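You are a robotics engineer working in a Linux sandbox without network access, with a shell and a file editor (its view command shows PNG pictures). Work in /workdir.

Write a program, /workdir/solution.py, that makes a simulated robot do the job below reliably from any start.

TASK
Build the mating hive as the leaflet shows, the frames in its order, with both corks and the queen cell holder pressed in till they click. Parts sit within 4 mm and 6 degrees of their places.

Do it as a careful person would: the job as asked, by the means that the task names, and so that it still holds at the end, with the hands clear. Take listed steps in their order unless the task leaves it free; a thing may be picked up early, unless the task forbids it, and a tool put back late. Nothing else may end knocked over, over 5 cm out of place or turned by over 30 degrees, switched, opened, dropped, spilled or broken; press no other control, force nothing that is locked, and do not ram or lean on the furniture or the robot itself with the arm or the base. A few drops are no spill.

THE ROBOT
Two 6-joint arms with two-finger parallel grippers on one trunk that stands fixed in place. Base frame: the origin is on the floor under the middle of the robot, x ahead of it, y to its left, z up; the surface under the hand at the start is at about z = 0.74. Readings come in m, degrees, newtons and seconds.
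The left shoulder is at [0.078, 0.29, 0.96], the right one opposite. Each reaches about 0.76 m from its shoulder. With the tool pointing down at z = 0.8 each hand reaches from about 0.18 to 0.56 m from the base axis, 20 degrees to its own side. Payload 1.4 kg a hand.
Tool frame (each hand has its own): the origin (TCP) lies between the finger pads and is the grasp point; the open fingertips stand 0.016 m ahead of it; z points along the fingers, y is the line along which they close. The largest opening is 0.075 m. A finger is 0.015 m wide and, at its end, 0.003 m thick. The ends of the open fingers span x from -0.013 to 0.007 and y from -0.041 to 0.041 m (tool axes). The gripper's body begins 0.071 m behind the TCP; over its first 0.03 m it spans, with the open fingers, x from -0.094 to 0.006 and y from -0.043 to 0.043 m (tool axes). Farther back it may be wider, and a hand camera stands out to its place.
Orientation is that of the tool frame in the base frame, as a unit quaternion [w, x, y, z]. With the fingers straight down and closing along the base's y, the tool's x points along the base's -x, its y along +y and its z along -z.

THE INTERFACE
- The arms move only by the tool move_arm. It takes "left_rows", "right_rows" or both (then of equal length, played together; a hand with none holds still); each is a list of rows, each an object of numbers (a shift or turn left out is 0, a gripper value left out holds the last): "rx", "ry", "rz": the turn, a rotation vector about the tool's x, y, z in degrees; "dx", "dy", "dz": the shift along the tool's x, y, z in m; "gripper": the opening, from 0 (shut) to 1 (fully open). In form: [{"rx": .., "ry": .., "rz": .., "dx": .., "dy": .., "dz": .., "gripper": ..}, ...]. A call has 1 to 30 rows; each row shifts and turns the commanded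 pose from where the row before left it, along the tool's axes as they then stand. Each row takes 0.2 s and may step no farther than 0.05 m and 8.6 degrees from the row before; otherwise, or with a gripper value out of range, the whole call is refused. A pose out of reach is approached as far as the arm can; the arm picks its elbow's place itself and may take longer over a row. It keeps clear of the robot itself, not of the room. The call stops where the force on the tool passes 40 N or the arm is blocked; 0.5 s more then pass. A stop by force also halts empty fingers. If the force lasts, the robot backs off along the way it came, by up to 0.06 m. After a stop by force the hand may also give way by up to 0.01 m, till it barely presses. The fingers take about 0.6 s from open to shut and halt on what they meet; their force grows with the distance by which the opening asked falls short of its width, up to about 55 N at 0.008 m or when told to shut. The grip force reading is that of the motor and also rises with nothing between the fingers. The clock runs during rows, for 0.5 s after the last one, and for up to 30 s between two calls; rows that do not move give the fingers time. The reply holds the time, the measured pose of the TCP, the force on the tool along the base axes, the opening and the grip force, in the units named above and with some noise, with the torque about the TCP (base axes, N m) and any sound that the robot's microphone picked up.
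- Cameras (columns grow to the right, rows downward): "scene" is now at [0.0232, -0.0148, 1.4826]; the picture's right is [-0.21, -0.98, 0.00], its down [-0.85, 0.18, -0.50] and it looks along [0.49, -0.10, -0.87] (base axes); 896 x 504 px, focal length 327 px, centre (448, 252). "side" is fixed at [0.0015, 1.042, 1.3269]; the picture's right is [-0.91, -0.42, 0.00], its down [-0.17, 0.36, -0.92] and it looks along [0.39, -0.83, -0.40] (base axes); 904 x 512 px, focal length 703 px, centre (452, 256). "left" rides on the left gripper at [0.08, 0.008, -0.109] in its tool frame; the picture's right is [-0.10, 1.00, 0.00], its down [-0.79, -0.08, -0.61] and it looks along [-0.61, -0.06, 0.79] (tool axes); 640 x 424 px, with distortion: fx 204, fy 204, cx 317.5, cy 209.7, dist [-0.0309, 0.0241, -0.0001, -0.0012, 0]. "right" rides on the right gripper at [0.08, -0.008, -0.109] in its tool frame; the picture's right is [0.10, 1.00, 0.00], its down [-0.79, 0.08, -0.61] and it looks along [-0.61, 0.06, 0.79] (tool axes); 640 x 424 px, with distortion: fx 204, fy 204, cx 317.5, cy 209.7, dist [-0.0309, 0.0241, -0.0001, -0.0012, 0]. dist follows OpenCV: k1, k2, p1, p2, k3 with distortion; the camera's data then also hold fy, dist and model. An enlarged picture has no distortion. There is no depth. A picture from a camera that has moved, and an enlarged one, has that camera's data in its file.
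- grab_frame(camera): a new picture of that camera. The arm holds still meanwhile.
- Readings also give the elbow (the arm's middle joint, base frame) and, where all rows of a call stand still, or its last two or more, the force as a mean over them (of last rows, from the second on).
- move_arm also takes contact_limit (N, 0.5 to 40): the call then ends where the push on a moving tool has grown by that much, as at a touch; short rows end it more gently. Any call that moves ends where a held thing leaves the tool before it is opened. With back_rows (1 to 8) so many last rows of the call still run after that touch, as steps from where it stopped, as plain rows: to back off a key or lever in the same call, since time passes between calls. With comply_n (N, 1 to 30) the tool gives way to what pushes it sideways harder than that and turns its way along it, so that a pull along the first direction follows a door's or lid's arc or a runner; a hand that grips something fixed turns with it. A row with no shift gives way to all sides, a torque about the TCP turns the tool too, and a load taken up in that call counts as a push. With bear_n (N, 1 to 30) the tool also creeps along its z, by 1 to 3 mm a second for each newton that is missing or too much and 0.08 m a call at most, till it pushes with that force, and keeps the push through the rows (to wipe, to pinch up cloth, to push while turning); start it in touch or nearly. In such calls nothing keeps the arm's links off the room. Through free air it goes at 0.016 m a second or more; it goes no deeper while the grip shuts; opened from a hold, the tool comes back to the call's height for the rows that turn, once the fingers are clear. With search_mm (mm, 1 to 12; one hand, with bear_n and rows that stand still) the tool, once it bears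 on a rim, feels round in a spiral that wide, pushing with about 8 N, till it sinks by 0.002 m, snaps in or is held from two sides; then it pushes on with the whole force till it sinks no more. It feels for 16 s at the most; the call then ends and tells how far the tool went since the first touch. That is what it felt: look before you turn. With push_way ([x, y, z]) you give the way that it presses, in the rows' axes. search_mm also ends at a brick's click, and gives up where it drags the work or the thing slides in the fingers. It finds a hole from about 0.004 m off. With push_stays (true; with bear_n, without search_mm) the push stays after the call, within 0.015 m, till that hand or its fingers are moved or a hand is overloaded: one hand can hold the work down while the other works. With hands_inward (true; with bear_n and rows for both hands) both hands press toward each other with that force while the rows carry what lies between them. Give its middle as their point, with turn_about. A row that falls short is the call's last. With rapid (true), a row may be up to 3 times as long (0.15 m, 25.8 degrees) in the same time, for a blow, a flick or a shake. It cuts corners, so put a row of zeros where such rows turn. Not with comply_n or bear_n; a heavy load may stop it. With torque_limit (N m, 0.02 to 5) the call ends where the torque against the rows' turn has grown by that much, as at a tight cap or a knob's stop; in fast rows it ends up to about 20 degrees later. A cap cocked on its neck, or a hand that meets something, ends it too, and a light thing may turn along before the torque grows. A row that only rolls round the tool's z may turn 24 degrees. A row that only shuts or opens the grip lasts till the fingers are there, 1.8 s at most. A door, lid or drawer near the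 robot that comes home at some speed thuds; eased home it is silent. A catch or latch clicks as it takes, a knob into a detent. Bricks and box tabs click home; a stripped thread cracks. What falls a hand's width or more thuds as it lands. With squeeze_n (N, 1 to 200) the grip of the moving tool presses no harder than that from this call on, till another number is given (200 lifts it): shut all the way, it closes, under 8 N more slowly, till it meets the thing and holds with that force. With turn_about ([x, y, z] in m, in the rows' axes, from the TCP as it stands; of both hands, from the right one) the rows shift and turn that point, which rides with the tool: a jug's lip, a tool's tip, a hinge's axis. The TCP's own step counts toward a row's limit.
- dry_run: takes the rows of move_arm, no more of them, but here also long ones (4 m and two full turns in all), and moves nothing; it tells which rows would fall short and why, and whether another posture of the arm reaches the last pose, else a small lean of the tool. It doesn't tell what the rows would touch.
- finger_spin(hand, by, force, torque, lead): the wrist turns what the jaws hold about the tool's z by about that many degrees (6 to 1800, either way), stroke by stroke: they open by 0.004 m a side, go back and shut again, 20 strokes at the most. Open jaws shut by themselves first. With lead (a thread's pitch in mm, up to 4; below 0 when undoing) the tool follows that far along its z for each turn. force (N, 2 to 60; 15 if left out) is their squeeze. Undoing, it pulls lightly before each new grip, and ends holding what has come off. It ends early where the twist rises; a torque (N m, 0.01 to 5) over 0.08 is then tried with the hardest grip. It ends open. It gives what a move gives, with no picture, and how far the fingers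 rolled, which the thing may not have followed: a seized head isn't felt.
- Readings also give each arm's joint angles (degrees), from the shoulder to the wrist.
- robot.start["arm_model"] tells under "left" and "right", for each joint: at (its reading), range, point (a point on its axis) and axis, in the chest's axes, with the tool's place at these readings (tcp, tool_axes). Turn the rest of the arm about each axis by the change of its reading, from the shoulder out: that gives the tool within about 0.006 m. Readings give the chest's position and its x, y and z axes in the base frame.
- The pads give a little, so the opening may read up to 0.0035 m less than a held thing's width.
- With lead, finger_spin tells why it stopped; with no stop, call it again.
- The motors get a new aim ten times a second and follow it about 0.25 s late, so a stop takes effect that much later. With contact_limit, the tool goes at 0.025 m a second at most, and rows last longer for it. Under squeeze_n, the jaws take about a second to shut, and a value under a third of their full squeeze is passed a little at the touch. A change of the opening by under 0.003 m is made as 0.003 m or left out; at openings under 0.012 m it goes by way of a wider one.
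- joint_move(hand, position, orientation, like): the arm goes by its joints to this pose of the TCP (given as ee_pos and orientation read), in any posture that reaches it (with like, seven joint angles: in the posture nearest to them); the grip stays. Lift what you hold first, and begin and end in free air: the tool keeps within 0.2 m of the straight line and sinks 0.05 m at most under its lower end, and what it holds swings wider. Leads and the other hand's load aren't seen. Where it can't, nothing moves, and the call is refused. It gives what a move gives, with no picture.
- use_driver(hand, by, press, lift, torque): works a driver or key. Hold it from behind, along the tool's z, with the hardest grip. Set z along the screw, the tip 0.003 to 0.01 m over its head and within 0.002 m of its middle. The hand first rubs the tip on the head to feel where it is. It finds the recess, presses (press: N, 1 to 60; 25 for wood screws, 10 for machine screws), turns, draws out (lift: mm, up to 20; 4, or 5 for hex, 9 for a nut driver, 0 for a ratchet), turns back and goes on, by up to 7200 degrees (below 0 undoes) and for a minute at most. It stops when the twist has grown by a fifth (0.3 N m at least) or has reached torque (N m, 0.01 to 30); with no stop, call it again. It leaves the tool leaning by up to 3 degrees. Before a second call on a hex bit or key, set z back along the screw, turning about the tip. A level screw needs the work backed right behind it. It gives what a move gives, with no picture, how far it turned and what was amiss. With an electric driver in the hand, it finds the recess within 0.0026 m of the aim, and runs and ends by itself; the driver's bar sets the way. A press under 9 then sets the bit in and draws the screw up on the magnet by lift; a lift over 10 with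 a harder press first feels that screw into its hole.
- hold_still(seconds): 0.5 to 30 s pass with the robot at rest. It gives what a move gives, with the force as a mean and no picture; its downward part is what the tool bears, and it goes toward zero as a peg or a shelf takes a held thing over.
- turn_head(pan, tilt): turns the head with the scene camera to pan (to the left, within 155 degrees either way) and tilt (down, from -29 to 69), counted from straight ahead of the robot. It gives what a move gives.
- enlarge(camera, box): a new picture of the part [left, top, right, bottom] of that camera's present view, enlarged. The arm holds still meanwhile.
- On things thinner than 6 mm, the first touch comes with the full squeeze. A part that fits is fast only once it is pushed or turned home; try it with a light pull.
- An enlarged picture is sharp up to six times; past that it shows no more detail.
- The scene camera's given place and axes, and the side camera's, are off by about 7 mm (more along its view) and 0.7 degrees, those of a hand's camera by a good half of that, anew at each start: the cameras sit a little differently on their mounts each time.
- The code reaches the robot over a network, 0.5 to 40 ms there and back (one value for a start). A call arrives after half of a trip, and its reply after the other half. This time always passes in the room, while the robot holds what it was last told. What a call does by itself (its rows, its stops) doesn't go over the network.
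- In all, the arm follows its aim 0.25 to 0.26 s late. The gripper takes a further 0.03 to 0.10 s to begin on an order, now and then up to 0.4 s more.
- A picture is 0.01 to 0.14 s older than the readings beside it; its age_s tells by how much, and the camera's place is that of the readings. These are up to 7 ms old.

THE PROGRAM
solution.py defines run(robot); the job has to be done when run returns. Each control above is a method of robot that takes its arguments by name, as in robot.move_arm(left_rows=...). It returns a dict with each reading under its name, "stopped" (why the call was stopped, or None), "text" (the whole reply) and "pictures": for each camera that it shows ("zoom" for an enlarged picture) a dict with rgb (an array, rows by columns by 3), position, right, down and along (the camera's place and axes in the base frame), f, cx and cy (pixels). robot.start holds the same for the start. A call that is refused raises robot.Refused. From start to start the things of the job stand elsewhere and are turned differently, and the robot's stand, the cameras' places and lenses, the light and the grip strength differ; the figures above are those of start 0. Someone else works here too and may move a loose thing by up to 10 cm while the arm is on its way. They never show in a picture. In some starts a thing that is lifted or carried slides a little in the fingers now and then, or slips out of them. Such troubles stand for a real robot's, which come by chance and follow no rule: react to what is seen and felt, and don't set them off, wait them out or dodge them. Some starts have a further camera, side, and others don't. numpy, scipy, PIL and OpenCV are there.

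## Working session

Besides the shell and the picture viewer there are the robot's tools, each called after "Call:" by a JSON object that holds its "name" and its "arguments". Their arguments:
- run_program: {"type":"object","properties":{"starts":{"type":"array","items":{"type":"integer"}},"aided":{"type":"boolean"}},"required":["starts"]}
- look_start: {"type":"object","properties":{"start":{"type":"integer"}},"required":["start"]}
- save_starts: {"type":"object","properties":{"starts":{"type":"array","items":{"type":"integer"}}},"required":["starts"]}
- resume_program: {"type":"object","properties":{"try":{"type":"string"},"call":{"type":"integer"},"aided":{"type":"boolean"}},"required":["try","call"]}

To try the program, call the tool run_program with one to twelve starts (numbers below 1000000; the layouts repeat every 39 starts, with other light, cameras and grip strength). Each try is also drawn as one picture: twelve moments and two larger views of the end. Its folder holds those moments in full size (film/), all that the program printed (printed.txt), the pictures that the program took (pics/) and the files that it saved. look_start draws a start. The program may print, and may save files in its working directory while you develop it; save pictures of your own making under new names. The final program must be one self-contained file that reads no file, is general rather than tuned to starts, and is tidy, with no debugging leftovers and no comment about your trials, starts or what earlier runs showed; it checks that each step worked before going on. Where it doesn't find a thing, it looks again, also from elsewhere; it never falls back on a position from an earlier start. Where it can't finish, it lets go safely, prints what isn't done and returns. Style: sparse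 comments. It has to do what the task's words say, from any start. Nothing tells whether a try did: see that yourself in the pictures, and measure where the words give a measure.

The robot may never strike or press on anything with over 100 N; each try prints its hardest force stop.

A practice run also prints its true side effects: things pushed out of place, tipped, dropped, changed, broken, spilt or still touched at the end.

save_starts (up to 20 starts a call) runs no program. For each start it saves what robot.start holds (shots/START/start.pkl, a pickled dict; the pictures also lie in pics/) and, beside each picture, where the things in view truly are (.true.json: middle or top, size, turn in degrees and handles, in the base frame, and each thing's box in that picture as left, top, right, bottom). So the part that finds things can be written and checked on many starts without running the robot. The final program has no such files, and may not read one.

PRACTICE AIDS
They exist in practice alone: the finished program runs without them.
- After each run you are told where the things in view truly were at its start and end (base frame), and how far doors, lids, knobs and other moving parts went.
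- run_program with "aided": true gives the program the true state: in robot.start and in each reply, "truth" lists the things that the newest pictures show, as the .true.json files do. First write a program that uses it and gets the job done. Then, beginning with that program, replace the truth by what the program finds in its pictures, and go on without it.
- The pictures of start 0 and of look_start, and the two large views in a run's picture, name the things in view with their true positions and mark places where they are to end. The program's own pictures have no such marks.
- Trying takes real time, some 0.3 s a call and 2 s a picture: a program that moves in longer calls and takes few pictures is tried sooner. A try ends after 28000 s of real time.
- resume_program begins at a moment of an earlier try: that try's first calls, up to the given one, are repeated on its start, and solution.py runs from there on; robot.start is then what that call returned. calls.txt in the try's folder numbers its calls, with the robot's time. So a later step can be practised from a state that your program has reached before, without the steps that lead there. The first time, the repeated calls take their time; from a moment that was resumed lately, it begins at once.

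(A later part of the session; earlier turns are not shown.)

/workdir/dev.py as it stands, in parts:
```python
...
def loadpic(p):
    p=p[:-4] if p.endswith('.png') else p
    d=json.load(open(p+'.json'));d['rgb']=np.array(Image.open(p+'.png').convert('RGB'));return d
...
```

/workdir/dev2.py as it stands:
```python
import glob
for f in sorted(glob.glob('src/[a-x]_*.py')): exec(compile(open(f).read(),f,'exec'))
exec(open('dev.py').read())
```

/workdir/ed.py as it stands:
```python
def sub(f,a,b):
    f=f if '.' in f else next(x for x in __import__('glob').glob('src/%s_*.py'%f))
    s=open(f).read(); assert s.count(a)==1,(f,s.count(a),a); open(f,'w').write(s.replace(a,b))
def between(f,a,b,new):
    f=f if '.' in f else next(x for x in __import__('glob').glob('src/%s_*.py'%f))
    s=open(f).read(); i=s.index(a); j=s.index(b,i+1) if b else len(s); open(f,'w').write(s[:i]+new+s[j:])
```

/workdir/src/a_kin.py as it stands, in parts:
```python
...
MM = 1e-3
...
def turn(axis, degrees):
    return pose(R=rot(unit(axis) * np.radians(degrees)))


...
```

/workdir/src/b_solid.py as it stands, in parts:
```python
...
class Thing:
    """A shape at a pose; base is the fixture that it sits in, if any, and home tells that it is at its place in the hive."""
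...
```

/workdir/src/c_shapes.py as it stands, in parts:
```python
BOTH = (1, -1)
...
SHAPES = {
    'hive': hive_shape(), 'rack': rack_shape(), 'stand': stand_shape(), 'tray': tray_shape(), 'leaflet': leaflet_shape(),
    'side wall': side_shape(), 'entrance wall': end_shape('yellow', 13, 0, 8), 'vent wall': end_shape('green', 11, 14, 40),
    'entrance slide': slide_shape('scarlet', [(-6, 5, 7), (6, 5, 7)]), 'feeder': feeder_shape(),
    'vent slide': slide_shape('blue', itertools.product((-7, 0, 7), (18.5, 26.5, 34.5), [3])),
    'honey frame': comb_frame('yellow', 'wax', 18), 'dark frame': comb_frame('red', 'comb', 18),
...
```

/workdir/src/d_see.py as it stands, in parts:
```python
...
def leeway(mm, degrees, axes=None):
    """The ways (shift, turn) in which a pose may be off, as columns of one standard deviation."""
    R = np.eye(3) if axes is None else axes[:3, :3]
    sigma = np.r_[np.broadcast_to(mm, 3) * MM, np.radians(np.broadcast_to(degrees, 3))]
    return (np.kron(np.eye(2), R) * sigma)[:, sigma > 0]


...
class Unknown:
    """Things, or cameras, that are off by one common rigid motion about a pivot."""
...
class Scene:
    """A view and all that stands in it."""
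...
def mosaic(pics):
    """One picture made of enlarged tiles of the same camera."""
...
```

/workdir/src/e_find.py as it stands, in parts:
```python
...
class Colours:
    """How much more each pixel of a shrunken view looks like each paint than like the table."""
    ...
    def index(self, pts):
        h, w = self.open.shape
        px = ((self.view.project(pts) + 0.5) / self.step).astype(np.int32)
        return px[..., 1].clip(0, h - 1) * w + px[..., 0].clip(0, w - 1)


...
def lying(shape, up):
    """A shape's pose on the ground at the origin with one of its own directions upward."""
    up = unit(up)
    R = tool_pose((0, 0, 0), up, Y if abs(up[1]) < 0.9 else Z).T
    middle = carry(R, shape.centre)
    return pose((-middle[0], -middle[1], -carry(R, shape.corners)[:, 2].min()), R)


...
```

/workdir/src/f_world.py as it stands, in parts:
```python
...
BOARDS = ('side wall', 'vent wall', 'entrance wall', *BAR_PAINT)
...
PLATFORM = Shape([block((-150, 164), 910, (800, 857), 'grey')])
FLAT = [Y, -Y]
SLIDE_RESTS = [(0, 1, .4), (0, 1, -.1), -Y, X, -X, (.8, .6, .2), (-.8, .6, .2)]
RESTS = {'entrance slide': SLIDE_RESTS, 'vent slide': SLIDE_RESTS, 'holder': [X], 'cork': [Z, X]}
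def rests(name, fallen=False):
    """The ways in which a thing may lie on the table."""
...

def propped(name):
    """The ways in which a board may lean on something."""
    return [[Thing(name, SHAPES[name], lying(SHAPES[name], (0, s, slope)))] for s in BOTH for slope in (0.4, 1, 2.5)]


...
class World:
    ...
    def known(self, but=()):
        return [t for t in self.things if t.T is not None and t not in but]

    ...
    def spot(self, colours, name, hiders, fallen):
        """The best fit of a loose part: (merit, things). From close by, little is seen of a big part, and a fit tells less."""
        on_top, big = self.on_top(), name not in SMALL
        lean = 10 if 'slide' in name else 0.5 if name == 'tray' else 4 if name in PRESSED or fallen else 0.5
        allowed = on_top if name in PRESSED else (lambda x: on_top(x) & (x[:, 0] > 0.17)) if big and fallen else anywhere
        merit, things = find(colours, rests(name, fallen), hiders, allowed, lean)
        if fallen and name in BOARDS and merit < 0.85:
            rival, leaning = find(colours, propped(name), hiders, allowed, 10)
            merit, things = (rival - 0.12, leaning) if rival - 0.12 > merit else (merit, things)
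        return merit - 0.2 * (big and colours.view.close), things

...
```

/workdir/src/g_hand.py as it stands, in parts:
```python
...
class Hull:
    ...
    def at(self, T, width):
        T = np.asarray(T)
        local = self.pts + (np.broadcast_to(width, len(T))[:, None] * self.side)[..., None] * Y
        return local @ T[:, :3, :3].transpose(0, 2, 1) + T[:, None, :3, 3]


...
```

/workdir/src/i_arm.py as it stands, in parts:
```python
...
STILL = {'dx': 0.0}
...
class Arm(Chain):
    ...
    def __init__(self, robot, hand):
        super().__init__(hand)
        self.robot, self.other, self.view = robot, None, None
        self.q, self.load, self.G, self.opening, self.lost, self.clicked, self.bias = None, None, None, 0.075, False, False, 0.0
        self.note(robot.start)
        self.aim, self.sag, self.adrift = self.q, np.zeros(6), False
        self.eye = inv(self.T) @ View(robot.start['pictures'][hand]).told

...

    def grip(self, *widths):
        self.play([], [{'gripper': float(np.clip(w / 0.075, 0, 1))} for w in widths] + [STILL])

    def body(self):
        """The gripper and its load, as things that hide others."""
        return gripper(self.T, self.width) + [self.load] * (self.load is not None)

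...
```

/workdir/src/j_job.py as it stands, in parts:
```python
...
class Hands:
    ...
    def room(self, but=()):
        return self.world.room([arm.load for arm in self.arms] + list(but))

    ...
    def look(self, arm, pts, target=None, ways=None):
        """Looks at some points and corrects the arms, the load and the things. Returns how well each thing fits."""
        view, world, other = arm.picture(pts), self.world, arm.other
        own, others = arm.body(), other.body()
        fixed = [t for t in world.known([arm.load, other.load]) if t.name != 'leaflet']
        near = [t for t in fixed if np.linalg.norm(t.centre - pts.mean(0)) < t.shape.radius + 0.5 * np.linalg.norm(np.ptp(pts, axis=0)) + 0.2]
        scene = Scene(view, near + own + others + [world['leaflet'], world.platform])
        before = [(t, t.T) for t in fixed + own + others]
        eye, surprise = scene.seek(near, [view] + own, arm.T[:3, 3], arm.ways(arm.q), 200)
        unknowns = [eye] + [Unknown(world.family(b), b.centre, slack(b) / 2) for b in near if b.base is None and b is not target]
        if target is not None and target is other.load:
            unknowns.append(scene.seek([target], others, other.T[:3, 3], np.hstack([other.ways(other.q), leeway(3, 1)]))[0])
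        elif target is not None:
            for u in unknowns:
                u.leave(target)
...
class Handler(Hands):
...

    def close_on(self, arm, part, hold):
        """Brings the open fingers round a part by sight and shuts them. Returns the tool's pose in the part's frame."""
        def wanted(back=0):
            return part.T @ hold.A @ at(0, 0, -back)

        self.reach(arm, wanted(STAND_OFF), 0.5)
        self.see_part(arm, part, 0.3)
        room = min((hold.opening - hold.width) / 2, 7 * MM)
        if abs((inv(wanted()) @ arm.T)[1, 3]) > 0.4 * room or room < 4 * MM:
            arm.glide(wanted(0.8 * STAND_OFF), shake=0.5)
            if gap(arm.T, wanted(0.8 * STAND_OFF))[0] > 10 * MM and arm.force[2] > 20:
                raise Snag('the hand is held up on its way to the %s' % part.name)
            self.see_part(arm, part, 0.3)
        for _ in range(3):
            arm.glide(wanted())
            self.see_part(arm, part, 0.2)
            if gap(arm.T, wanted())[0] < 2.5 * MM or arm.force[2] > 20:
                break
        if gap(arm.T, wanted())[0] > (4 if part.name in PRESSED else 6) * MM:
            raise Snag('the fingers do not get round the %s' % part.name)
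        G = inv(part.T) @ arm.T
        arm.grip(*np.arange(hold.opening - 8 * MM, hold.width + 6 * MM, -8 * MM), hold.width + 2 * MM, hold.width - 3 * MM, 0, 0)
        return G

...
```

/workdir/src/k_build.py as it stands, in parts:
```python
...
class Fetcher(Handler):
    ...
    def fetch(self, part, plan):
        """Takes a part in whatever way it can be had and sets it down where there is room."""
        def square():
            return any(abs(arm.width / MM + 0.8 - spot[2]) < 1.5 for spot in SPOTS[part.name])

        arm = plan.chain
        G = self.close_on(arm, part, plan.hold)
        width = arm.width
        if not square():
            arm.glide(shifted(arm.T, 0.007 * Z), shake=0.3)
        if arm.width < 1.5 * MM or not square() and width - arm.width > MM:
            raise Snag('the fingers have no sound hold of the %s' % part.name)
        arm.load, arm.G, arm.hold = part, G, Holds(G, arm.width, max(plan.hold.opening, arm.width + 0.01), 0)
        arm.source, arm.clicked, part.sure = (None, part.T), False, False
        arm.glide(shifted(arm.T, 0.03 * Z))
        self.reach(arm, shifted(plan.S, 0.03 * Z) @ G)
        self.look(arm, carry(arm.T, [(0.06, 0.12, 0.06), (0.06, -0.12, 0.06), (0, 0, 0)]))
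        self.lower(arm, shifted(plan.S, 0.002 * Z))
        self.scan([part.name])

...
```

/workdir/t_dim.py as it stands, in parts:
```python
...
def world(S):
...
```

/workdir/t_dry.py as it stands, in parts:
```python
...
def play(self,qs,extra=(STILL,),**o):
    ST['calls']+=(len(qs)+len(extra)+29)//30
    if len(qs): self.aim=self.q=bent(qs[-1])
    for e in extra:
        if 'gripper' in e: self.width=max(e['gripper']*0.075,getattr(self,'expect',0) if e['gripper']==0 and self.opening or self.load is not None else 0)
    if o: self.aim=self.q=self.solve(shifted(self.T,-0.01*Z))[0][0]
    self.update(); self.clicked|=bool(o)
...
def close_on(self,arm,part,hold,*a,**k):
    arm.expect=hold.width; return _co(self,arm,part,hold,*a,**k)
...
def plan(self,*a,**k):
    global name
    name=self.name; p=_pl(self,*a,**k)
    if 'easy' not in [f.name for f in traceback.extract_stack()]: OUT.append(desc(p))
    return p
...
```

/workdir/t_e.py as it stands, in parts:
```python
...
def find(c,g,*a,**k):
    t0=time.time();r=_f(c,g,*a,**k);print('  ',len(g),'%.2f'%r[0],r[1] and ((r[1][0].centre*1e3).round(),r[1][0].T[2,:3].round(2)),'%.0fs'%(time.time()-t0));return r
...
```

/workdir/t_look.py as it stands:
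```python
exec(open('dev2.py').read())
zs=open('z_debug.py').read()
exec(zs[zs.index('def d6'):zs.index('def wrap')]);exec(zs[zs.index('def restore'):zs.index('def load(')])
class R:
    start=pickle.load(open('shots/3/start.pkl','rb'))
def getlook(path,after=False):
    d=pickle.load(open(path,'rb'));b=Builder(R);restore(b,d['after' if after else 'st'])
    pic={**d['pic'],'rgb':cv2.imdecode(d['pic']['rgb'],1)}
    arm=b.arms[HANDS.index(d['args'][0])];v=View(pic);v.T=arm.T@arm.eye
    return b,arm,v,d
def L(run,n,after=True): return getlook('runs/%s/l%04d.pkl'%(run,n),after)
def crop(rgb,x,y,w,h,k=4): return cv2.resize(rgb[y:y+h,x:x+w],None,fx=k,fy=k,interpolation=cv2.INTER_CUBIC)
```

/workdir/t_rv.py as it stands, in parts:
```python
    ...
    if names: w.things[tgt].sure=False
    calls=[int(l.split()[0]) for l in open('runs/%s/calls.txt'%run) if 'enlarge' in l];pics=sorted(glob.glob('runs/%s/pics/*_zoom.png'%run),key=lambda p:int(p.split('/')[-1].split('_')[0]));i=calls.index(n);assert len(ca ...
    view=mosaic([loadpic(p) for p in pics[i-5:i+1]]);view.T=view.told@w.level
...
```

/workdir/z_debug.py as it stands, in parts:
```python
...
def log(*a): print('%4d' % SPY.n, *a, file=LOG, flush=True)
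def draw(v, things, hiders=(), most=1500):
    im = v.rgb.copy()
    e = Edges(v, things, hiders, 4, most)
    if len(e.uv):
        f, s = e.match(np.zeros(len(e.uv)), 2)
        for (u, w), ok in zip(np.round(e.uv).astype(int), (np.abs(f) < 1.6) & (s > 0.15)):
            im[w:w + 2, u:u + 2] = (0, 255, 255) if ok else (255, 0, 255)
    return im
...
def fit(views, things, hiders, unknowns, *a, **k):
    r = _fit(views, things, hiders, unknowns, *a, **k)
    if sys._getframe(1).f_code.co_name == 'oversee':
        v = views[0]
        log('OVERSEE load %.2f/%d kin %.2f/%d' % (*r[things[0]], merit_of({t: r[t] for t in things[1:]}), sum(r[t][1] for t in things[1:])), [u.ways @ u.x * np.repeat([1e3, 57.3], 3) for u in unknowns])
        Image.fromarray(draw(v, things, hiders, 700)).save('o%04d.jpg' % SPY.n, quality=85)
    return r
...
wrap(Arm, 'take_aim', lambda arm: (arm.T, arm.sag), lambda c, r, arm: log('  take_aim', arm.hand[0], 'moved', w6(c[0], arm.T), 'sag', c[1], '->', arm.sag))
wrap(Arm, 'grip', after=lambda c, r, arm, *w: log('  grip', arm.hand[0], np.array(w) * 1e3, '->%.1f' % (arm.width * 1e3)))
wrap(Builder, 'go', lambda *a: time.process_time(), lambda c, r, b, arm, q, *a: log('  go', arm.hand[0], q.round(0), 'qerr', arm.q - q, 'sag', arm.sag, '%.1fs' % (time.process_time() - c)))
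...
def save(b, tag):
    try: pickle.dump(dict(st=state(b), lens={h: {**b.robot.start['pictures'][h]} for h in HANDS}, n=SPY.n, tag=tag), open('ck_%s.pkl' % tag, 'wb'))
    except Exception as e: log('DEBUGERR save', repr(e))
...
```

View /tmp/m.jpg

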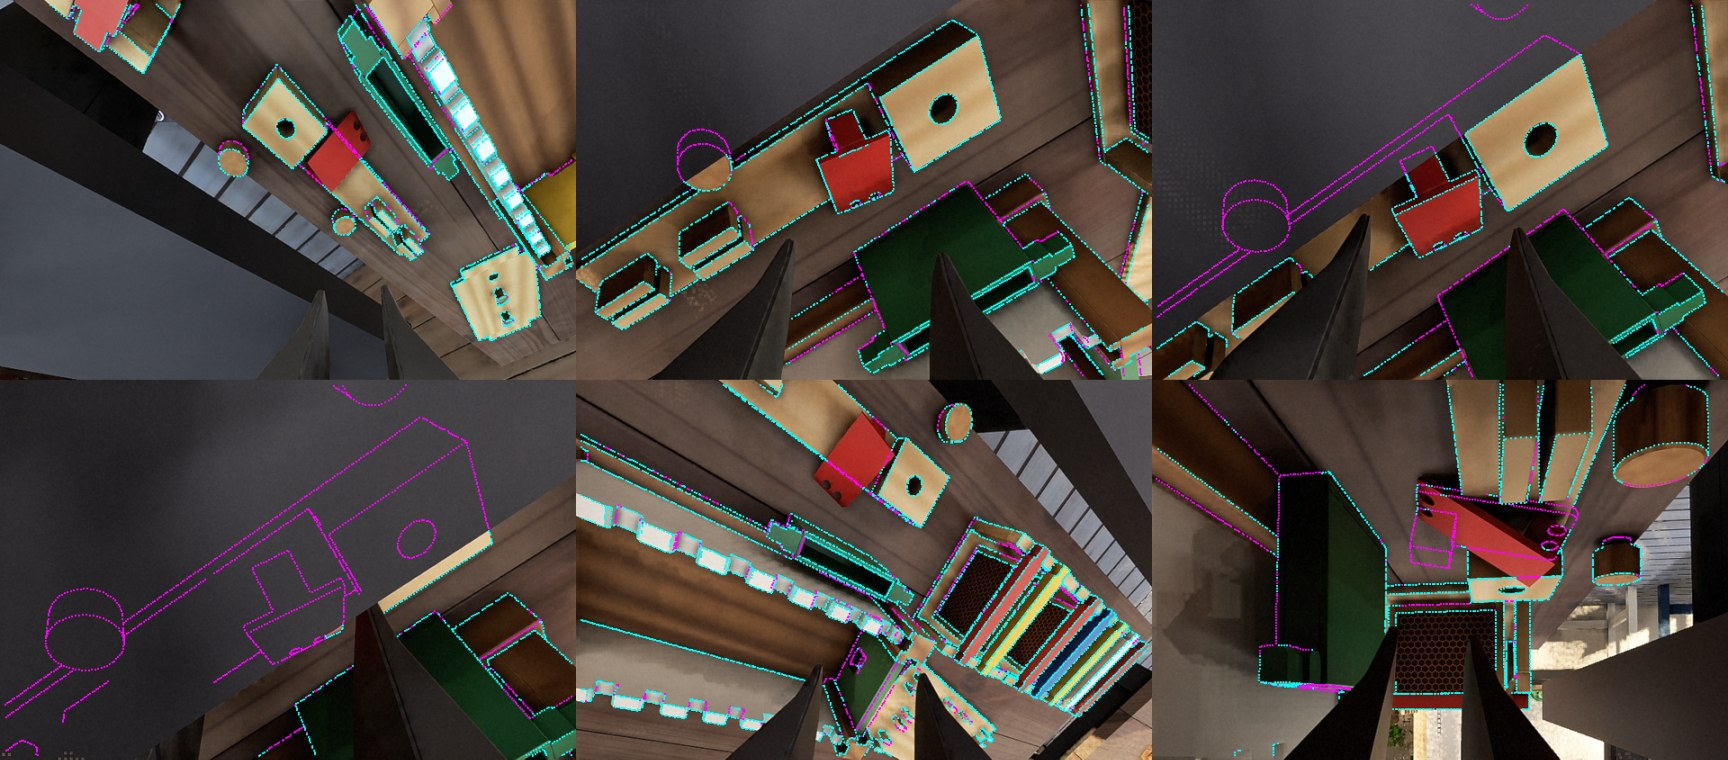

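```bash
cd /workdir; grep -l squeeze_n src_old*/* *.py 2>/dev/null | head; grep -h -o "squeeze_n[^,)]*" runs/*/calls.txt 2>/dev/null | sort | uniq -c | head; grep -h "fetch" -A9 runs/02[345]_*/log.txt | grep -E "grip .*0\. +0\.\]" | sed -E 's/ +/ /g; s/^ ?[0-9]+ grip . //' | awk '{print $(NF-3), $NF}' | sort | uniq -c | sort -k2 | awk '{printf "%s:%s%s  ", $1,$2,$3}'; echo; grep -h -E "SNAG.*'fetch'" runs/02[1-5]_*/log.txt | cut -c6-110 | sed -E 's/row [0-9]+//' | sort | uniq -c; grep -c "NOTE fetch" runs/02[1-5]_*/log.txt | awk -F: '{s+=$2} END {print s}'; sed -n 42,50p src/c_shapes.py; grep -n "class Scene" -A75 src/d_see.py
```

```text
1:0.->2.0  1:21.->22.2  2:21.->22.3  5:21.->22.4  1:21.->22.5  6:21.->22.6  1:21.->22.7  1:33.->0.0  1:33.->30.3  1:33.->30.4  1:33.->34.5  2:33.->34.7  3:33.->34.9  8:33.->35.0  1:33.->35.4  
      1 SNAG stopped in  (left hand): the held thing left the tool; the commanded pose is now the measured o
      1 SNAG stopped in  (right hand): the force on the tool passed its limit at 45 N (the readings are from
      4 SNAG stopped in  (right hand): the held thing left the tool; the commanded pose is now the measured 
      1 SNAG the cork is not where it was ['free', 'set_aside', 'fetch', 'close_on', 'see_part']
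      2 SNAG the entrance slide is not where it was ['free', 'set_aside', 'fetch', 'close_on', 'see_part']
      2 SNAG the fingers do not get round the holder ['<genexpr>', 'free', 'set_aside', 'fetch', 'close_on']
      3 SNAG the fingers have no sound hold of the entrance slide ['sort_out', '<genexpr>', 'free', 'set_aside', 
      2 SNAG the fingers have no sound hold of the vent slide ['sort_out', '<genexpr>', 'free', 'set_aside', 'fet
      2 SNAG the holder is not where it was ['free', 'set_aside', 'fetch', 'close_on', 'see_part']
93
def slide_shape(paint, holes):
    plate = slab([(s * x, z) for x, z in ((16, 0), (18, 2), (18, 62)) for s in BOTH], 3, paint)
    return Shape([plate, block(13.8, (-18.5, -1.5), (46, 62), paint)], [bore(*hole, 3) for hole in holes])


def frame_shape(paint, body, holes=()):
    return Shape([block(span(s, 51, 62), 10, (68, 80), paint) for s in BOTH] + body, holes)


294:class Scene:
295-    """A view and all that stands in it."""
296-
297-    def __init__(self, view, everything):
298-        self.view, self.everything = view, everything
299-
300-    def match(self, things, unknowns, most=500, wide=True):
301-        return fit([self.view], things, [t for t in self.everything if t and t not in things], unknowns, most, wide, 3 if wide else 1)
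302-
303-    def seek(self, things, members, pivot, ways, most=500):
304-        """Fits within the usual leeway or, where that fits badly, within a wider one. Returns the unknown and its widening."""
305-        usual, wide = Unknown(members, pivot, ways), Unknown(members, pivot, 3 * ways)
306-        merit = merit_of(self.match(things, [usual], most))
307-        if merit < 0.45 and merit_of(self.match(things, [wide], most)) > max(merit + 0.15, 0.55):
308-            return wide, 3
309-        usual.set(usual.x)
310-        return usual, 1
311-
312-
313-def mosaic(pics):
314-    """One picture made of enlarged tiles of the same camera."""
315-    f = pics[0]['f']
316-    boxes = np.array([np.array([-p['cx'], -p['cy'], p['rgb'].shape[1] - p['cx'], p['rgb'].shape[0] - p['cy']]) * f / p['f'] for p in pics])
317-    low, high = np.ceil(boxes[:, :2].min(0)), np.floor(boxes[:, 2:].max(0))
318-    size = tuple(int(v) for v in high - low)
319-    rgb = np.zeros(size[::-1] + (3,), np.uint8)
320-    for p, box in zip(pics, boxes):
321-        k = f / p['f']
322-        M = np.column_stack([k * np.eye(2), box[:2] - low + (k - 1) / 2])
323-        cv2.warpAffine(p['rgb'], M, size, rgb, cv2.INTER_CUBIC, cv2.BORDER_TRANSPARENT)
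324-    return View({**pics[0], 'rgb': rgb, 'cx': -low[0], 'cy': -low[1]})
```

```bash
cd /workdir; sed -n 39,43p runs/025_start65/calls.txt | cut -c1-260; grep -h -E "SNAG.*'fetch'" runs/02[345]_*/log.txt -H | grep -E "left the tool|sound hold" | cut -c1-100; for r in $(grep -l -E "SNAG.*(left the tool|sound hold).*'fetch'" runs/02[345]_*/log.txt); do echo $r; grep -E -B5 "SNAG.*(left the tool|sound hold).*'fetch'" $r | grep -E "grip|glide" | sed -E 's/ +/ /g' | cut -c1-90; done
```

```text
39 112.9 s move_arm
40 113.0 s enlarge
41 115.7 s move_arm
42 116.6 s move_arm
43 118.0 s move_arm
runs/023_start73/log.txt:  74 SNAG stopped in row 3 (right hand): the held thing left the tool; the 
runs/023_start76/log.txt: 132 SNAG stopped in row 5 (right hand): the held thing left the tool; the 
runs/024_start43/log.txt:  49 SNAG stopped in row 4 (left hand): the held thing left the tool; the c
runs/024_start89/log.txt:  42 SNAG the fingers have no sound hold of the vent slide ['sort_out', '<g
runs/025_start54/log.txt:  61 SNAG stopped in row 3 (right hand): the held thing left the tool; the 
runs/025_start65/log.txt:  42 SNAG stopped in row 4 (right hand): the held thing left the tool; the 
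runs/023_start73/log.txt
 71 glide r err [ 1.4 -1.3 3.4 0. -0.6 -0.1] F [-8. 0.1 1.7]
 73 grip r [38. 33. 0. 0.] ->33.5
 74 SNAG stopped in row 3 (right hand): the held thing left the tool; the commanded pose i
runs/023_start76/log.txt
 128 glide r err [ 2.8 5.5 8. 1.2 -1. 0.5] F [-6.5 -0.6 4.7]
 130 glide r err [ 2.2 2.3 5.4 1. -0.8 -0. ] F [-6.5 -2.2 2.3]
 132 SNAG stopped in row 5 (right hand): the held thing left the tool; the commanded pose 
runs/024_start43/log.txt
 45 glide l err [ 0.7 -0.3 2.3 -0.1 -0.4 -0.2] F [-2.9 5.9 0.4]
 47 glide l err [ 0.6 0.8 1.3 0.3 0.1 -0.1] F [ 3.3 -4.2 0.2]
 49 SNAG stopped in row 4 (left hand): the held thing left the tool; the commanded pose is
runs/024_start89/log.txt
 39 glide r err [-0.2 0.8 0.7 0.2 -0.6 0.1] F [1. 0.6 0.9]
 41 grip r [49. 38. 33. 0. 0.] ->0.0
 42 glide r err [ 2.8 -0.6 -0.2 -0.2 -0.2 -0.4] F [0.4 0.5 0.8]
runs/025_start54/log.txt
 58 glide r err [-0.7 1.3 0.2 -0. 0.1 0.1] F [ 0.6 -0.5 1.3]
 60 grip r [44.7 38. 33. 0. 0. ] ->35.4
 61 SNAG stopped in row 3 (right hand): the held thing left the tool; the commanded pose i
runs/025_start65/log.txt
 39 glide r err [ 1.4 1.6 -0. 0.2 -0.2 0.3] F [ 0.5 -0.1 1.9]
 41 grip r [49.7 38. 33. 0. 0. ] ->20.5
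 42 SNAG stopped in row 4 (right hand): the held thing left the tool; the commanded pose i
```

```bash
cd /workdir; cat > solution.py <<'E'
import numpy as np
from scipy.spatial.transform import Rotation
def run(robot):
    s=robot.start
    h=min(('left','right'),key=lambda h:s[h+'_ee_pos'][2]-s[h+'_ee_pos'][0])
    R=Rotation.from_quat(np.roll(s[h+'_orientation'],-1)).as_matrix()
    w=s[h+'_gripper_width']
    def mv(rows,**k):
        r=robot.move_arm(**{h+'_rows':rows},**k);print(round(r['clock'],1),r[h+'_gripper_width'],r[h+'_grasp_force'],r['stopped'],'thud' in r['text']);return r
    mv([{'gripper':x/0.075} for x in list(np.arange(w-.008,.042,-.008))+[.038,.033,0,0]]+[{'dx':0}],squeeze_n=10)
    up=R[2]
    mv([dict(zip(('dx','dy','dz'),(up*0.007).tolist()))]+[{'dx':d} for d in (.002,-.004,.003,-.002,.001,0)])
    mv([dict(zip(('dx','dy','dz'),(up*0.008).tolist()))]*4)
    mv([{'dx':0}]*5)
    robot.grab_frame(camera=h)
E
```

```text
(no output)
```

Call:
{"name": "resume_program", "arguments": {"try": "025_start65", "call": 40}}

```text
start 65: the program ran to its end; ended at 120 s after 5 calls; force stops 0; side effects: none; picture: runs/026_start65/film.png
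truly, at the start (base frame, m): side wall middle [0.495, 0.105, 0.794], turned -97.0 degrees; side wall middle [0.543, 0.098, 0.794], turned -97.0 degrees; entrance wall middle [0.434, 0.05, 0.794], turned -97.0 degrees; entrance slide middle [0.197, -0.106, 0.744], turned 24.0 degrees; vent wall middle [0.45, 0.173, 0.794], turned -97.0 degrees; vent slide middle [0.566, -0.241, 0.744], turned -18.0 degrees; frame feeder middle [0.294, 0.1, 0.792], turned -92.0 degrees; honey frame middle [0.298, 0.207, 0.792], turned -92.0 degrees; dark comb frame middle [0.291, 0.028, 0.792], turned -92.0 degrees; dark comb frame middle [0.301, 0.279, 0.792], turned -92.0 degrees; dark comb frame middle [0.295, 0.136, 0.792], turned -92.0 degrees; honey frame middle [0.293, 0.064, 0.792], turned -92.0 degrees; wax sheet frame middle [0.299, 0.243, 0.792], turned -92.0 degrees; dummy board middle [0.297, 0.172, 0.792], turned -92.0 degrees; crown board middle [0.3, -0.546, 0.753], turned 97.0 degrees; hive roof middle [0.595, -0.535, 0.776], turned 161.0 degrees
truly, at the end (base frame, m): side wall middle [0.495, 0.105, 0.794], turned -97.0 degrees; side wall middle [0.543, 0.098, 0.794], turned -97.0 degrees; entrance wall middle [0.434, 0.05, 0.794], turned -97.0 degrees; entrance slide middle [0.201, -0.097, 0.744], turned 13.0 degrees; vent wall middle [0.45, 0.173, 0.794], turned -97.0 degrees; vent slide middle [0.566, -0.241, 0.744], turned -18.0 degrees; frame feeder middle [0.294, 0.1, 0.792], turned -92.0 degrees; honey frame middle [0.298, 0.207, 0.792], turned -92.0 degrees; dark comb frame middle [0.291, 0.028, 0.792], turned -92.0 degrees; dark comb frame middle [0.301, 0.279, 0.792], turned -92.0 degrees; dark comb frame middle [0.295, 0.136, 0.792], turned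 -92.0 degrees; honey frame middle [0.293, 0.064, 0.792], turned -92.0 degrees; wax sheet frame middle [0.299, 0.243, 0.792], turned -92.0 degrees; dummy board middle [0.297, 0.172, 0.792], turned -92.0 degrees; crown board middle [0.3, -0.546, 0.753], turned 97.0 degrees; hive roof middle [0.595, -0.535, 0.776], turned 161.0 degrees
115.7 0.041 7.9 None False
117.0 0.0311 0.3 stopped in row 3 (right hand): the held thing left the tool; the commanded pose is now the measured one False
118.4 0.0118 0.1 None False
119.9 0.0 0.0 None False
```

Call:
{"name": "resume_program", "arguments": {"try": "024_start89", "call": 40}}

```text
start 89: the program ran to its end; ended at 118 s after 5 calls; force stops 0; side effects: hive vent slide is still touched; picture: runs/027_start89/film.png
truly, at the start (base frame, m): side wall middle [0.495, 0.241, 0.794], turned -92.0 degrees; side wall middle [0.543, 0.239, 0.794], turned -92.0 degrees; entrance wall middle [0.439, 0.181, 0.794], turned -92.0 degrees; entrance slide middle [0.278, 0.035, 0.751], turned -101.0 degrees; vent wall middle [0.443, 0.304, 0.794], turned -92.0 degrees; vent slide middle [0.286, -0.24, 0.744], turned 93.0 degrees; frame feeder middle [0.191, 0.212, 0.78], turned 2.0 degrees; honey frame middle [0.303, 0.287, 0.792], turned -94.0 degrees; dark comb frame middle [0.29, 0.107, 0.792], turned -94.0 degrees; dark comb frame middle [0.309, 0.359, 0.792], turned -94.0 degrees; dark comb frame middle [0.298, 0.215, 0.792], turned -94.0 degrees; honey frame middle [0.293, 0.143, 0.792], turned -94.0 degrees; wax sheet frame middle [0.306, 0.323, 0.792], turned -94.0 degrees; dummy board middle [0.301, 0.251, 0.792], turned -94.0 degrees; crown board middle [0.291, -0.453, 0.753], turned -73.0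 degrees; hive roof middle [0.506, -0.448, 0.776], turned 86.0 degrees
truly, at the end (base frame, m): side wall middle [0.495, 0.241, 0.794], turned -92.0 degrees; side wall middle [0.543, 0.239, 0.794], turned -92.0 degrees; entrance wall middle [0.439, 0.181, 0.794], turned -92.0 degrees; entrance slide middle [0.278, 0.035, 0.751], turned -101.0 degrees; vent wall middle [0.443, 0.304, 0.794], turned -92.0 degrees; vent slide middle [0.279, -0.233, 0.784], turned 84.0 degrees; frame feeder middle [0.191, 0.212, 0.78], turned 2.0 degrees; honey frame middle [0.303, 0.287, 0.792], turned -94.0 degrees; dark comb frame middle [0.29, 0.107, 0.792], turned -94.0 degrees; dark comb frame middle [0.309, 0.359, 0.792], turned -94.0 degrees; dark comb frame middle [0.298, 0.215, 0.792], turned -94.0 degrees; honey frame middle [0.293, 0.143, 0.792], turned -94.0 degrees; wax sheet frame middle [0.306, 0.323, 0.792], turned -94.0 degrees; dummy board middle [0.301, 0.251, 0.792], turned -94.0 degrees; crown board middle [0.291, -0.453, 0.753], turned -73.0 degrees; hive roof middle [0.506, -0.448, 0.776], turned 86.0 degrees
113.0 0.0263 11.2 None False
114.9 0.0256 8.1 None False
116.2 0.0256 8.2 None False
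117.8 0.0256 8.1 None False
```

Call:
{"name": "resume_program", "arguments": {"try": "024_start43", "call": 48}}

```text
start 43: the program ran to its end; ended at 146 s after 5 calls; force stops 0; side effects: hive entrance slide is still touched; picture: runs/028_start43/film.png
truly, at the start (base frame, m): side wall middle [0.45, 0.074, 0.794], turned -103.0 degrees; side wall middle [0.497, 0.063, 0.794], turned -103.0 degrees; entrance wall middle [0.385, 0.025, 0.794], turned -103.0 degrees; entrance slide middle [0.304, -0.155, 0.758], turned 140.0 degrees; vent wall middle [0.411, 0.146, 0.794], turned -103.0 degrees; vent slide middle [0.262, -0.222, 0.759], turned 23.0 degrees; frame feeder middle [0.256, 0.039, 0.792], turned -90.0 degrees; honey frame middle [0.257, 0.147, 0.792], turned -90.0 degrees; dark comb frame middle [0.256, -0.033, 0.792], turned -90.0 degrees; dark comb frame middle [0.257, 0.219, 0.792], turned -90.0 degrees; dark comb frame middle [0.256, 0.075, 0.792], turned -90.0 degrees; honey frame middle [0.256, 0.003, 0.792], turned -90.0 degrees; wax sheet frame middle [0.257, 0.183, 0.792], turned -90.0 degrees; dummy board middle [0.257, 0.111, 0.792], turned -90.0 degrees; crown board middle [0.25, -0.569, 0.753], turned -89.0 degrees; hive roof middle [0.614, -0.581, 0.776], turned -22.0 degrees
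truly, at the end (base frame, m): side wall middle [0.45, 0.074, 0.794], turned -103.0 degrees; side wall middle [0.497, 0.063, 0.794], turned -103.0 degrees; entrance wall middle [0.385, 0.025, 0.794], turned -103.0 degrees; entrance slide middle [0.301, -0.155, 0.792], turned 136.0 degrees; vent wall middle [0.411, 0.146, 0.794], turned -103.0 degrees; vent slide middle [0.262, -0.222, 0.759], turned 23.0 degrees; frame feeder middle [0.256, 0.039, 0.792], turned -90.0 degrees; honey frame middle [0.257, 0.147, 0.792], turned -90.0 degrees; dark comb frame middle [0.256, -0.033, 0.792], turned -90.0 degrees; dark comb frame middle [0.257, 0.219, 0.792], turned -90.0 degrees; dark comb frame middle [0.256, 0.075, 0.792], turned -90.0 degrees; honey frame middle [0.256, 0.003, 0.792], turned -90.0 degrees; wax sheet frame middle [0.257, 0.183, 0.792], turned -90.0 degrees; dummy board middle [0.257, 0.111, 0.792], turned -90.0 degrees; crown board middle [0.25, -0.569, 0.753], turned -89.0 degrees; hive roof middle [0.614, -0.581, 0.776], turned -22.0 degrees
141.6 0.038 11.7 None False
143.5 0.0376 9.5 None False
144.8 0.0376 9.8 None False
146.4 0.0376 9.6 None False
```

Call:
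{"name": "resume_program", "arguments": {"try": "025_start54", "call": 59}}

```text
start 54: the program ran to its end; ended at 168 s after 5 calls; force stops 0; side effects: hive entrance slide is still touched; picture: runs/029_start54/film.png
truly, at the start (base frame, m): side wall middle [0.485, 0.219, 0.794], turned -104.0 degrees; side wall middle [0.532, 0.208, 0.794], turned -104.0 degrees; entrance wall middle [0.418, 0.172, 0.794], turned -104.0 degrees; entrance slide middle [0.236, -0.14, 0.749], turned 150.0 degrees; vent wall middle [0.448, 0.293, 0.794], turned -104.0 degrees; vent slide middle [0.561, -0.019, 0.744], turned 132.0 degrees; frame feeder middle [0.243, 0.046, 0.78], turned -97.0 degrees; honey frame middle [0.283, 0.311, 0.792], turned -98.0 degrees; dark comb frame middle [0.257, 0.133, 0.792], turned -98.0 degrees; dark comb frame middle [0.293, 0.383, 0.792], turned -98.0 degrees; dark comb frame middle [0.273, 0.24, 0.792], turned -98.0 degrees; honey frame middle [0.262, 0.169, 0.792], turned -98.0 degrees; wax sheet frame middle [0.288, 0.347, 0.792], turned -98.0 degrees; dummy board middle [0.278, 0.276, 0.792], turned -98.0 degrees; crown board middle [0.303, -0.462, 0.753], turned -81.0 degrees; hive roof middle [0.562, -0.449, 0.776], turned -112.0 degrees
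truly, at the end (base frame, m): side wall middle [0.485, 0.219, 0.794], turned -104.0 degrees; side wall middle [0.532, 0.208, 0.794], turned -104.0 degrees; entrance wall middle [0.418, 0.172, 0.794], turned -104.0 degrees; entrance slide middle [0.236, -0.14, 0.787], turned 150.0 degrees; vent wall middle [0.448, 0.293, 0.794], turned -104.0 degrees; vent slide middle [0.274, -0.283, 0.744], turned -173.0 degrees; frame feeder middle [0.243, 0.046, 0.78], turned -97.0 degrees; honey frame middle [0.283, 0.311, 0.792], turned -98.0 degrees; dark comb frame middle [0.257, 0.133, 0.792], turned -98.0 degrees; dark comb frame middle [0.293, 0.383, 0.792], turned -98.0 degrees; dark comb frame middle [0.273, 0.24, 0.792], turned -98.0 degrees; honey frame middle [0.262, 0.169, 0.792], turned -98.0 degrees; wax sheet frame middle [0.288, 0.347, 0.792], turned -98.0 degrees; dummy board middle [0.278, 0.276, 0.792], turned -98.0 degrees; crown board middle [0.303, -0.462, 0.753], turned -81.0 degrees; hive roof middle [0.562, -0.449, 0.776], turned -112.0 degrees
162.8 0.038 11.3 None False
164.7 0.038 10.6 None False
166.1 0.038 10.6 None False
167.6 0.038 11.1 None False
```

```bash
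cd /workdir; cp -r src src_old12; python3 - <<'E'
exec(open('ed.py').read())
sub('i',"""    def grip(self, *widths):
        self.play([], [{'gripper': float(np.clip(w / 0.075, 0, 1))} for w in widths] + [STILL])
""","""    def grip(self, *widths, squeeze=200):
        rows = [{'gripper': float(np.clip(w / 0.075, 0, 1))} for w in widths] + [STILL] * (1 if squeeze == 200 else 6)
        options, self.squeeze = {'squeeze_n': squeeze} if squeeze != self.squeeze else {}, squeeze
        self.play([], rows, **options)
""")
sub('i',"self.robot, self.other, self.view = robot, None, None","self.robot, self.other, self.view, self.squeeze = robot, None, None, 200")
sub('j',"def close_on(self, arm, part, hold):","def close_on(self, arm, part, hold, squeeze=200):")
sub('j',"hold.width + 2 * MM, hold.width - 3 * MM, 0, 0)","hold.width + 2 * MM, hold.width - 3 * MM, 0, 0, squeeze=squeeze)")
sub('k',"G = self.close_on(arm, part, plan.hold)\n        width","G = self.close_on(arm, part, plan.hold, 10)\n        width")
sub('k','"""Takes a part in whatever way it can be had and sets it down where there is room."""','"""Takes a part in whatever way it can be had, so lightly that it can\'t shoot out, and sets it down where there is room."""')
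sub('j',"scene = Scene(view, near + own + others + [world['leaflet'], world.platform])","scene = Scene(view, near + own + others + [world['leaflet'], Thing('', PLATFORM, world.platform.T @ at(6, 0, 4))])")
s=open('z_debug.py').read().replace("lambda c, r, arm, *w: log('  grip'","lambda c, r, arm, *w, **k: log('  grip'");open('z_debug.py','w').write(s)
E
cat t_dry.py | head -70; cat dev.py | head -30; cat > t_x.py <<'E'
exec(open('t_look.py').read())
np.set_printoptions(precision=1,suppress=True,linewidth=200)
for run,n in (('025_start67',664),('025_start67',666),('025_start65',38),('025_start65',40)):
    b,arm,v,d=L(run,n); s=b.world['entrance slide']
    for sh in (at(0),at(6,0,4),at(10,0,6)):
        P=Thing('',PLATFORM,b.world.platform.T@sh)
        print(run,n,fit([v],[s],b.world.known([s])+arm.body()+[P],[Unknown([s],s.centre,leeway(0.01,0.01))],500,False,1)[s],end=' ')
    print(b.world.platform.T[:3,3]*1e3, v.T[:3,3]*1e3)
E
python3 t_x.py
```

```text
"""t_dry.py starts [first last] : kinematic run of the executor on saved worlds"""
exec(open('t_plan.py').read().split("if __name__")[0])
import traceback
class R:
    start=pickle.load(open('shots/3/start.pkl','rb')); Refused=KeyboardInterrupt
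ST={'calls':0,'pics':0}
def play(self,qs,extra=(STILL,),**o):
    ST['calls']+=(len(qs)+len(extra)+29)//30
    if len(qs): self.aim=self.q=bent(qs[-1])
    for e in extra:
        if 'gripper' in e: self.width=max(e['gripper']*0.075,getattr(self,'expect',0) if e['gripper']==0 and self.opening or self.load is not None else 0)
    if o: self.aim=self.q=self.solve(shifted(self.T,-0.01*Z))[0][0]
    self.update(); self.clicked|=bool(o)
Arm.play=play
def look(self,arm,pts,target=None,*a,**k):
    ST['pics']+=1
    return {t:(1,100) for t in self.world.things}
Hands.look=look
def overview(self,*a):
    for a in self.arms: self.park(a)
Hands.oversee=lambda *a:None; Hands.overview=overview; World.review=lambda *a:None
def scan(self,names):
    for t in self.world.things: t.sure=True
Builder.scan=scan
_co=Builder.close_on
def close_on(self,arm,part,hold,*a,**k):
    arm.expect=hold.width; return _co(self,arm,part,hold,*a,**k)
Builder.close_on=close_on
Handler.see_part=lambda s,a,p,*k:setattr(p,"sure",True)
_pl=Planner.plan;OUT=[]
def plan(self,*a,**k):
    global name
    name=self.name; p=_pl(self,*a,**k)
    if 'easy' not in [f.name for f in traceback.extract_stack()]: OUT.append(desc(p))
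    return p
Planner.plan=plan
_fe=Builder.fetch
def fetch(self,part,p):
    OUT.append('FETCH %s %s->%s %s h%.1f'%(part.name,(part.centre[:2]*1e3).round(),(p.S[:2,3]*1e3).round(),desc(p),p.hold.cost)); return _fe(self,part,p)
Builder.fetch=fetch
_be=Slider.best
def best(s,*a):
    p=_be(s,*a);OUT.append(str(p.kind));return p
Slider.best=best
_sh=Builder.shove
def shove(self,t,h,g,*a):
    T=t.T;r=_sh(self,t,h,g,*a)
    OUT.append('SHOVE %s %s %s %+.0fdeg %.1f>%.1f'%(t.name,(T[:2,3]*1e3).round(),((t.T-T)[:2,3]*1e3).round(),np.degrees(rotvec(t.T@inv(T))[2]),h(T[None])[0],h(t.T[None])[0]) if r else 'noshove %s'%t.name);return r
Builder.shove=shove
_ro=route;RT=[]
def route(*a):
    t=time.time();r=_ro(*a);RT.append((time.time()-t,len(r)));return r
def mk(s):
    b=Builder(R); b.world=mkworld(s)
    for a in b.arms: a.q=a.aim=PARKED; a.update()
    return b
if __name__=='__main__':
  for s in map(int,sys.argv[1].split(',')):
    b=mk(s);hive=b.world["hive"];print('== start',s,hive.T[:2,3].round(3))
    for k,(nm,P) in [(-1,('prepare',None))]+list(enumerate(STEPS)):
        t0=time.time();OUT.clear();ST.update(calls=0,pics=0);err=''
        if k>=0 and not [t for t in b.world.things if t.name==nm and not t.home]: continue
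        try:
            if len(sys.argv)>2 and k>=0 and not int(sys.argv[2])<=k<=int(sys.argv[3]): raise KeyError
            b.step(nm,P) if k>=0 else b.prepare()
        except (Snag,KeyError) as e:
            err='FAIL %s @%s'%(e,[f.name for f in traceback.extract_tb(e.__traceback__)][2:]) if isinstance(e,Snag) else None
            part=k>=0 and (next((a.load for a in b.arms if a.load),None) or [t for t in b.world.things if t.name==nm and not t.home][0])
            for a in b.arms: a.load=None; a.q=a.aim=PARKED; a.update()
            if part: part.T=hive.T@P;part.base=hive;part.home=True
import json,glob,pickle,os,sys,time
from PIL import Image
from mont import mont
np.set_printoptions(precision=2,suppress=True,linewidth=200)
def loadpic(p):
    p=p[:-4] if p.endswith('.png') else p
    d=json.load(open(p+'.json'));d['rgb']=np.array(Image.open(p+'.png').convert('RGB'));return d
def draw(v,things,hiders=(),k=1,col=(0,255,255),most=3000):
    im=cv2.resize(v.rgb,None,fx=k,fy=k,interpolation=cv2.INTER_CUBIC) if k!=1 else v.rgb.copy()
    if things:
        e=Edges(v,things,hiders,4,most)
        if len(e.uv):
            f,s=e.match(np.zeros(len(e.uv)),2)
            for (u,w),ok in zip(np.round((e.uv+0.5)*k-0.5).astype(int),(np.abs(f)<1.6)&(s>0.15)):
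                im[w:w+2,u:u+2]=col if ok else (255,0,255)
    return im
def topview(w):
    im=cv2.cvtColor((255-w.room().height.clip(0,1500)/1500*200-30*(w.room().height>0)).astype(np.uint8),cv2.COLOR_GRAY2RGB)[::-1,::-1].copy()
    cv2.polylines(im,[tp(w.table)],True,(255,0,0));return im
def tp(p): return np.round(np.stack([(0.6-p[...,1])*1000,(0.95-p[...,0])*1000],-1)).astype(np.int32)
025_start67 664 (np.float64(0.8614149305320394), 215) 025_start67 664 (np.float64(0.9066238230308992), 104) 025_start67 664 (np.float64(0.8803241447961236), 75) [ 9.8 -0.1  0. ] [ 136.6 -176.8  923.4]
025_start67 666 (np.float64(0.1331837701133681), 76) 025_start67 666 (0.0, 0) 025_start67 666 (0.0, 0) [ 9.8 -0.1  0. ] [ 141.6 -170.7  891.8]
025_start65 38 (np.float64(0.880941022820361), 153) 025_start65 38 (np.float64(0.999999972222223), 36) 025_start65 38 (0.0, 0) [1.1 0.5 0. ] [ 141.2 -112.9  925.2]
025_start65 40 (np.float64(0.11349594344388014), 18) 025_start65 40 (0.0, 0) 025_start65 40 (0.0, 0) [1.1 0.5 0. ] [ 143.2 -110.   893.1]
```

```bash
cd /workdir; python3 - <<'E'
exec(open('ed.py').read())
sub('j',"world.platform.T @ at(6, 0, 4))","world.platform.T @ at(4, 0, 1))")
sub('f','''def propped(name):
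    """The ways in which a board may lean on something."""
    return [[Thing(name, SHAPES[name], lying(SHAPES[name], (0, s, slope)))] for s in BOTH for slope in (0.4, 1, 2.5)]
''','''def propped(name, rolls):
    """The ways in which a board may lean on something, also rolled in its own plane."""
    ups = [turn(Y, roll)[:3, :3] @ (0, s, slope) for roll in rolls for s in BOTH for slope in (0.4, 1, 2.5)]
    return [[Thing(name, SHAPES[name], lying(SHAPES[name], up))] for up in ups]
''')
sub('f','''        if fallen and name in BOARDS and merit < 0.85:
            rival, leaning = find(colours, propped(name), hiders, allowed, 10)
            merit, things = (rival - 0.12, leaning) if rival - 0.12 > merit else (merit, things)
''','''        for rolls, enough in [([0], 0.85)] + [(range(30, 360, 30), 0.65)] * (not colours.view.close):
            if fallen and name in BOARDS and merit < enough:
                rival, leaning = find(colours, propped(name, rolls), hiders, allowed, 10)
                merit, things = (rival - 0.12, leaning) if rival - 0.12 > merit else (merit, things)
''')
sub('f',"SLIDE_RESTS = [(0, 1, .4), (0, 1, -.1), -Y,","SLIDE_RESTS = [(0, 1, .4), (0, 1, -.1), (0, 1, .75), -Y,")
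E
cat >> t_rv.py <<'E'
    Image.fromarray(draw(view,w.known(),most=600)).save('/tmp/rv_%s_%d.jpg'%(run,n))
    for t in w.known():
        if t not in c: print('   up',t.name,t.T[2,:3])
    pickle.dump([(t.name,t.T) for t in w.known() if t not in c],open('/tmp/rv_new.pkl','wb'))
E
cat > t_x.py <<'E'
exec(open('t_look.py').read())
np.set_printoptions(precision=2,suppress=True,linewidth=200)
run='025_start67'
for n in (13,):
    b,arm,v,d=L(run,33);w=b.world
    calls=[int(l.split()[0]) for l in open('runs/%s/calls.txt'%run) if 'enlarge' in l];pics=sorted(glob.glob('runs/%s/pics/*_zoom.png'%run),key=lambda p:int(p.split('/')[-1].split('_')[0]));i=calls.index(n)
    view=mosaic([loadpic(p) for p in pics[i-5:i+1]]);view.T=view.told@w.level
    s=w['entrance slide'];print('was',s.centre*1e3,s.T[:3,:3],s.sure);w.things.remove(s)
    hid=w.known()+[w.platform];col=Colours(view,hid)
    for g in rests('entrance slide'):
        m,t=find(col,[g],hid,anywhere,10)
        if t: print(g[0].T[2,:3],'%.2f'%m,t[0].centre*1e3,'up',t[0].T[2,:3],'z',t[0].T[:3,2])
    m,t=w.spot(col,'entrance slide',hid,False);print('spot %.2f'%m,t[0].centre*1e3,'up',t[0].T[2,:3],'z',t[0].T[:3,2])
E
(time python3 t_rv.py 025_start60:154) 2>&1 | grep -v -E '^$|user|sys' & python3 t_x.py; wait
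```

```text
was [ 318.8  -203.35  751.84] [[-0.29 -0.31  0.91]
 [ 0.96 -0.08  0.28]
 [-0.01  0.95  0.32]] True
[0.   0.93 0.37] 0.64 [ 323.36 -203.3   744.74] up [0.02 0.93 0.37] z [0.87 0.33 0.37]
[ 0.   1.  -0.1] 0.63 [ 322.07 -200.94  752.11] up [-0.04  0.99 -0.13] z [-0.96 -0.24 -0.13]
[0.  0.8 0.6] 0.96 [ 312.14 -203.32  750.66] up [0.02 0.87 0.5 ] z [-0.87  0.    0.5 ]
[-0. -1. -0.] 0.81 [ 334.04 -206.02  749.19] up [ 0.   -0.99 -0.15] z [ 0.98  0.14 -0.15]
[1. 0. 0.] 0.40 [ 331.87 -201.38  757.98] up [1.   0.06 0.01] z [-0.91 -0.41  0.01]
[-1. -0. -0.] 0.40 [ 305.92 -206.52  758.74] up [-1.    0.08  0.  ] z [ 0.06 -1.    0.  ]
[0.78 0.59 0.2 ] 0.58 [ 329.2  -205.92  756.16] up [ 0.79  0.61 -0.09] z [-0.94 -0.32 -0.09]
[-0.78  0.59  0.2 ] 0.61 [ 312.13 -210.48  753.78] up [-0.68  0.58  0.44] z [0.83 0.35 0.44]
spot 1.01 [ 312.3  -204.11  748.74] up [0.03 0.86 0.51] z [-0.86  0.01  0.51]
025_start60:154 missing ['entrance wall'] [('crown board', array([ 306., -674.,  754.]), None, True)] 170s
   up crown board [-0.01 -0.01  1.  ]
real	2m52.139s
```

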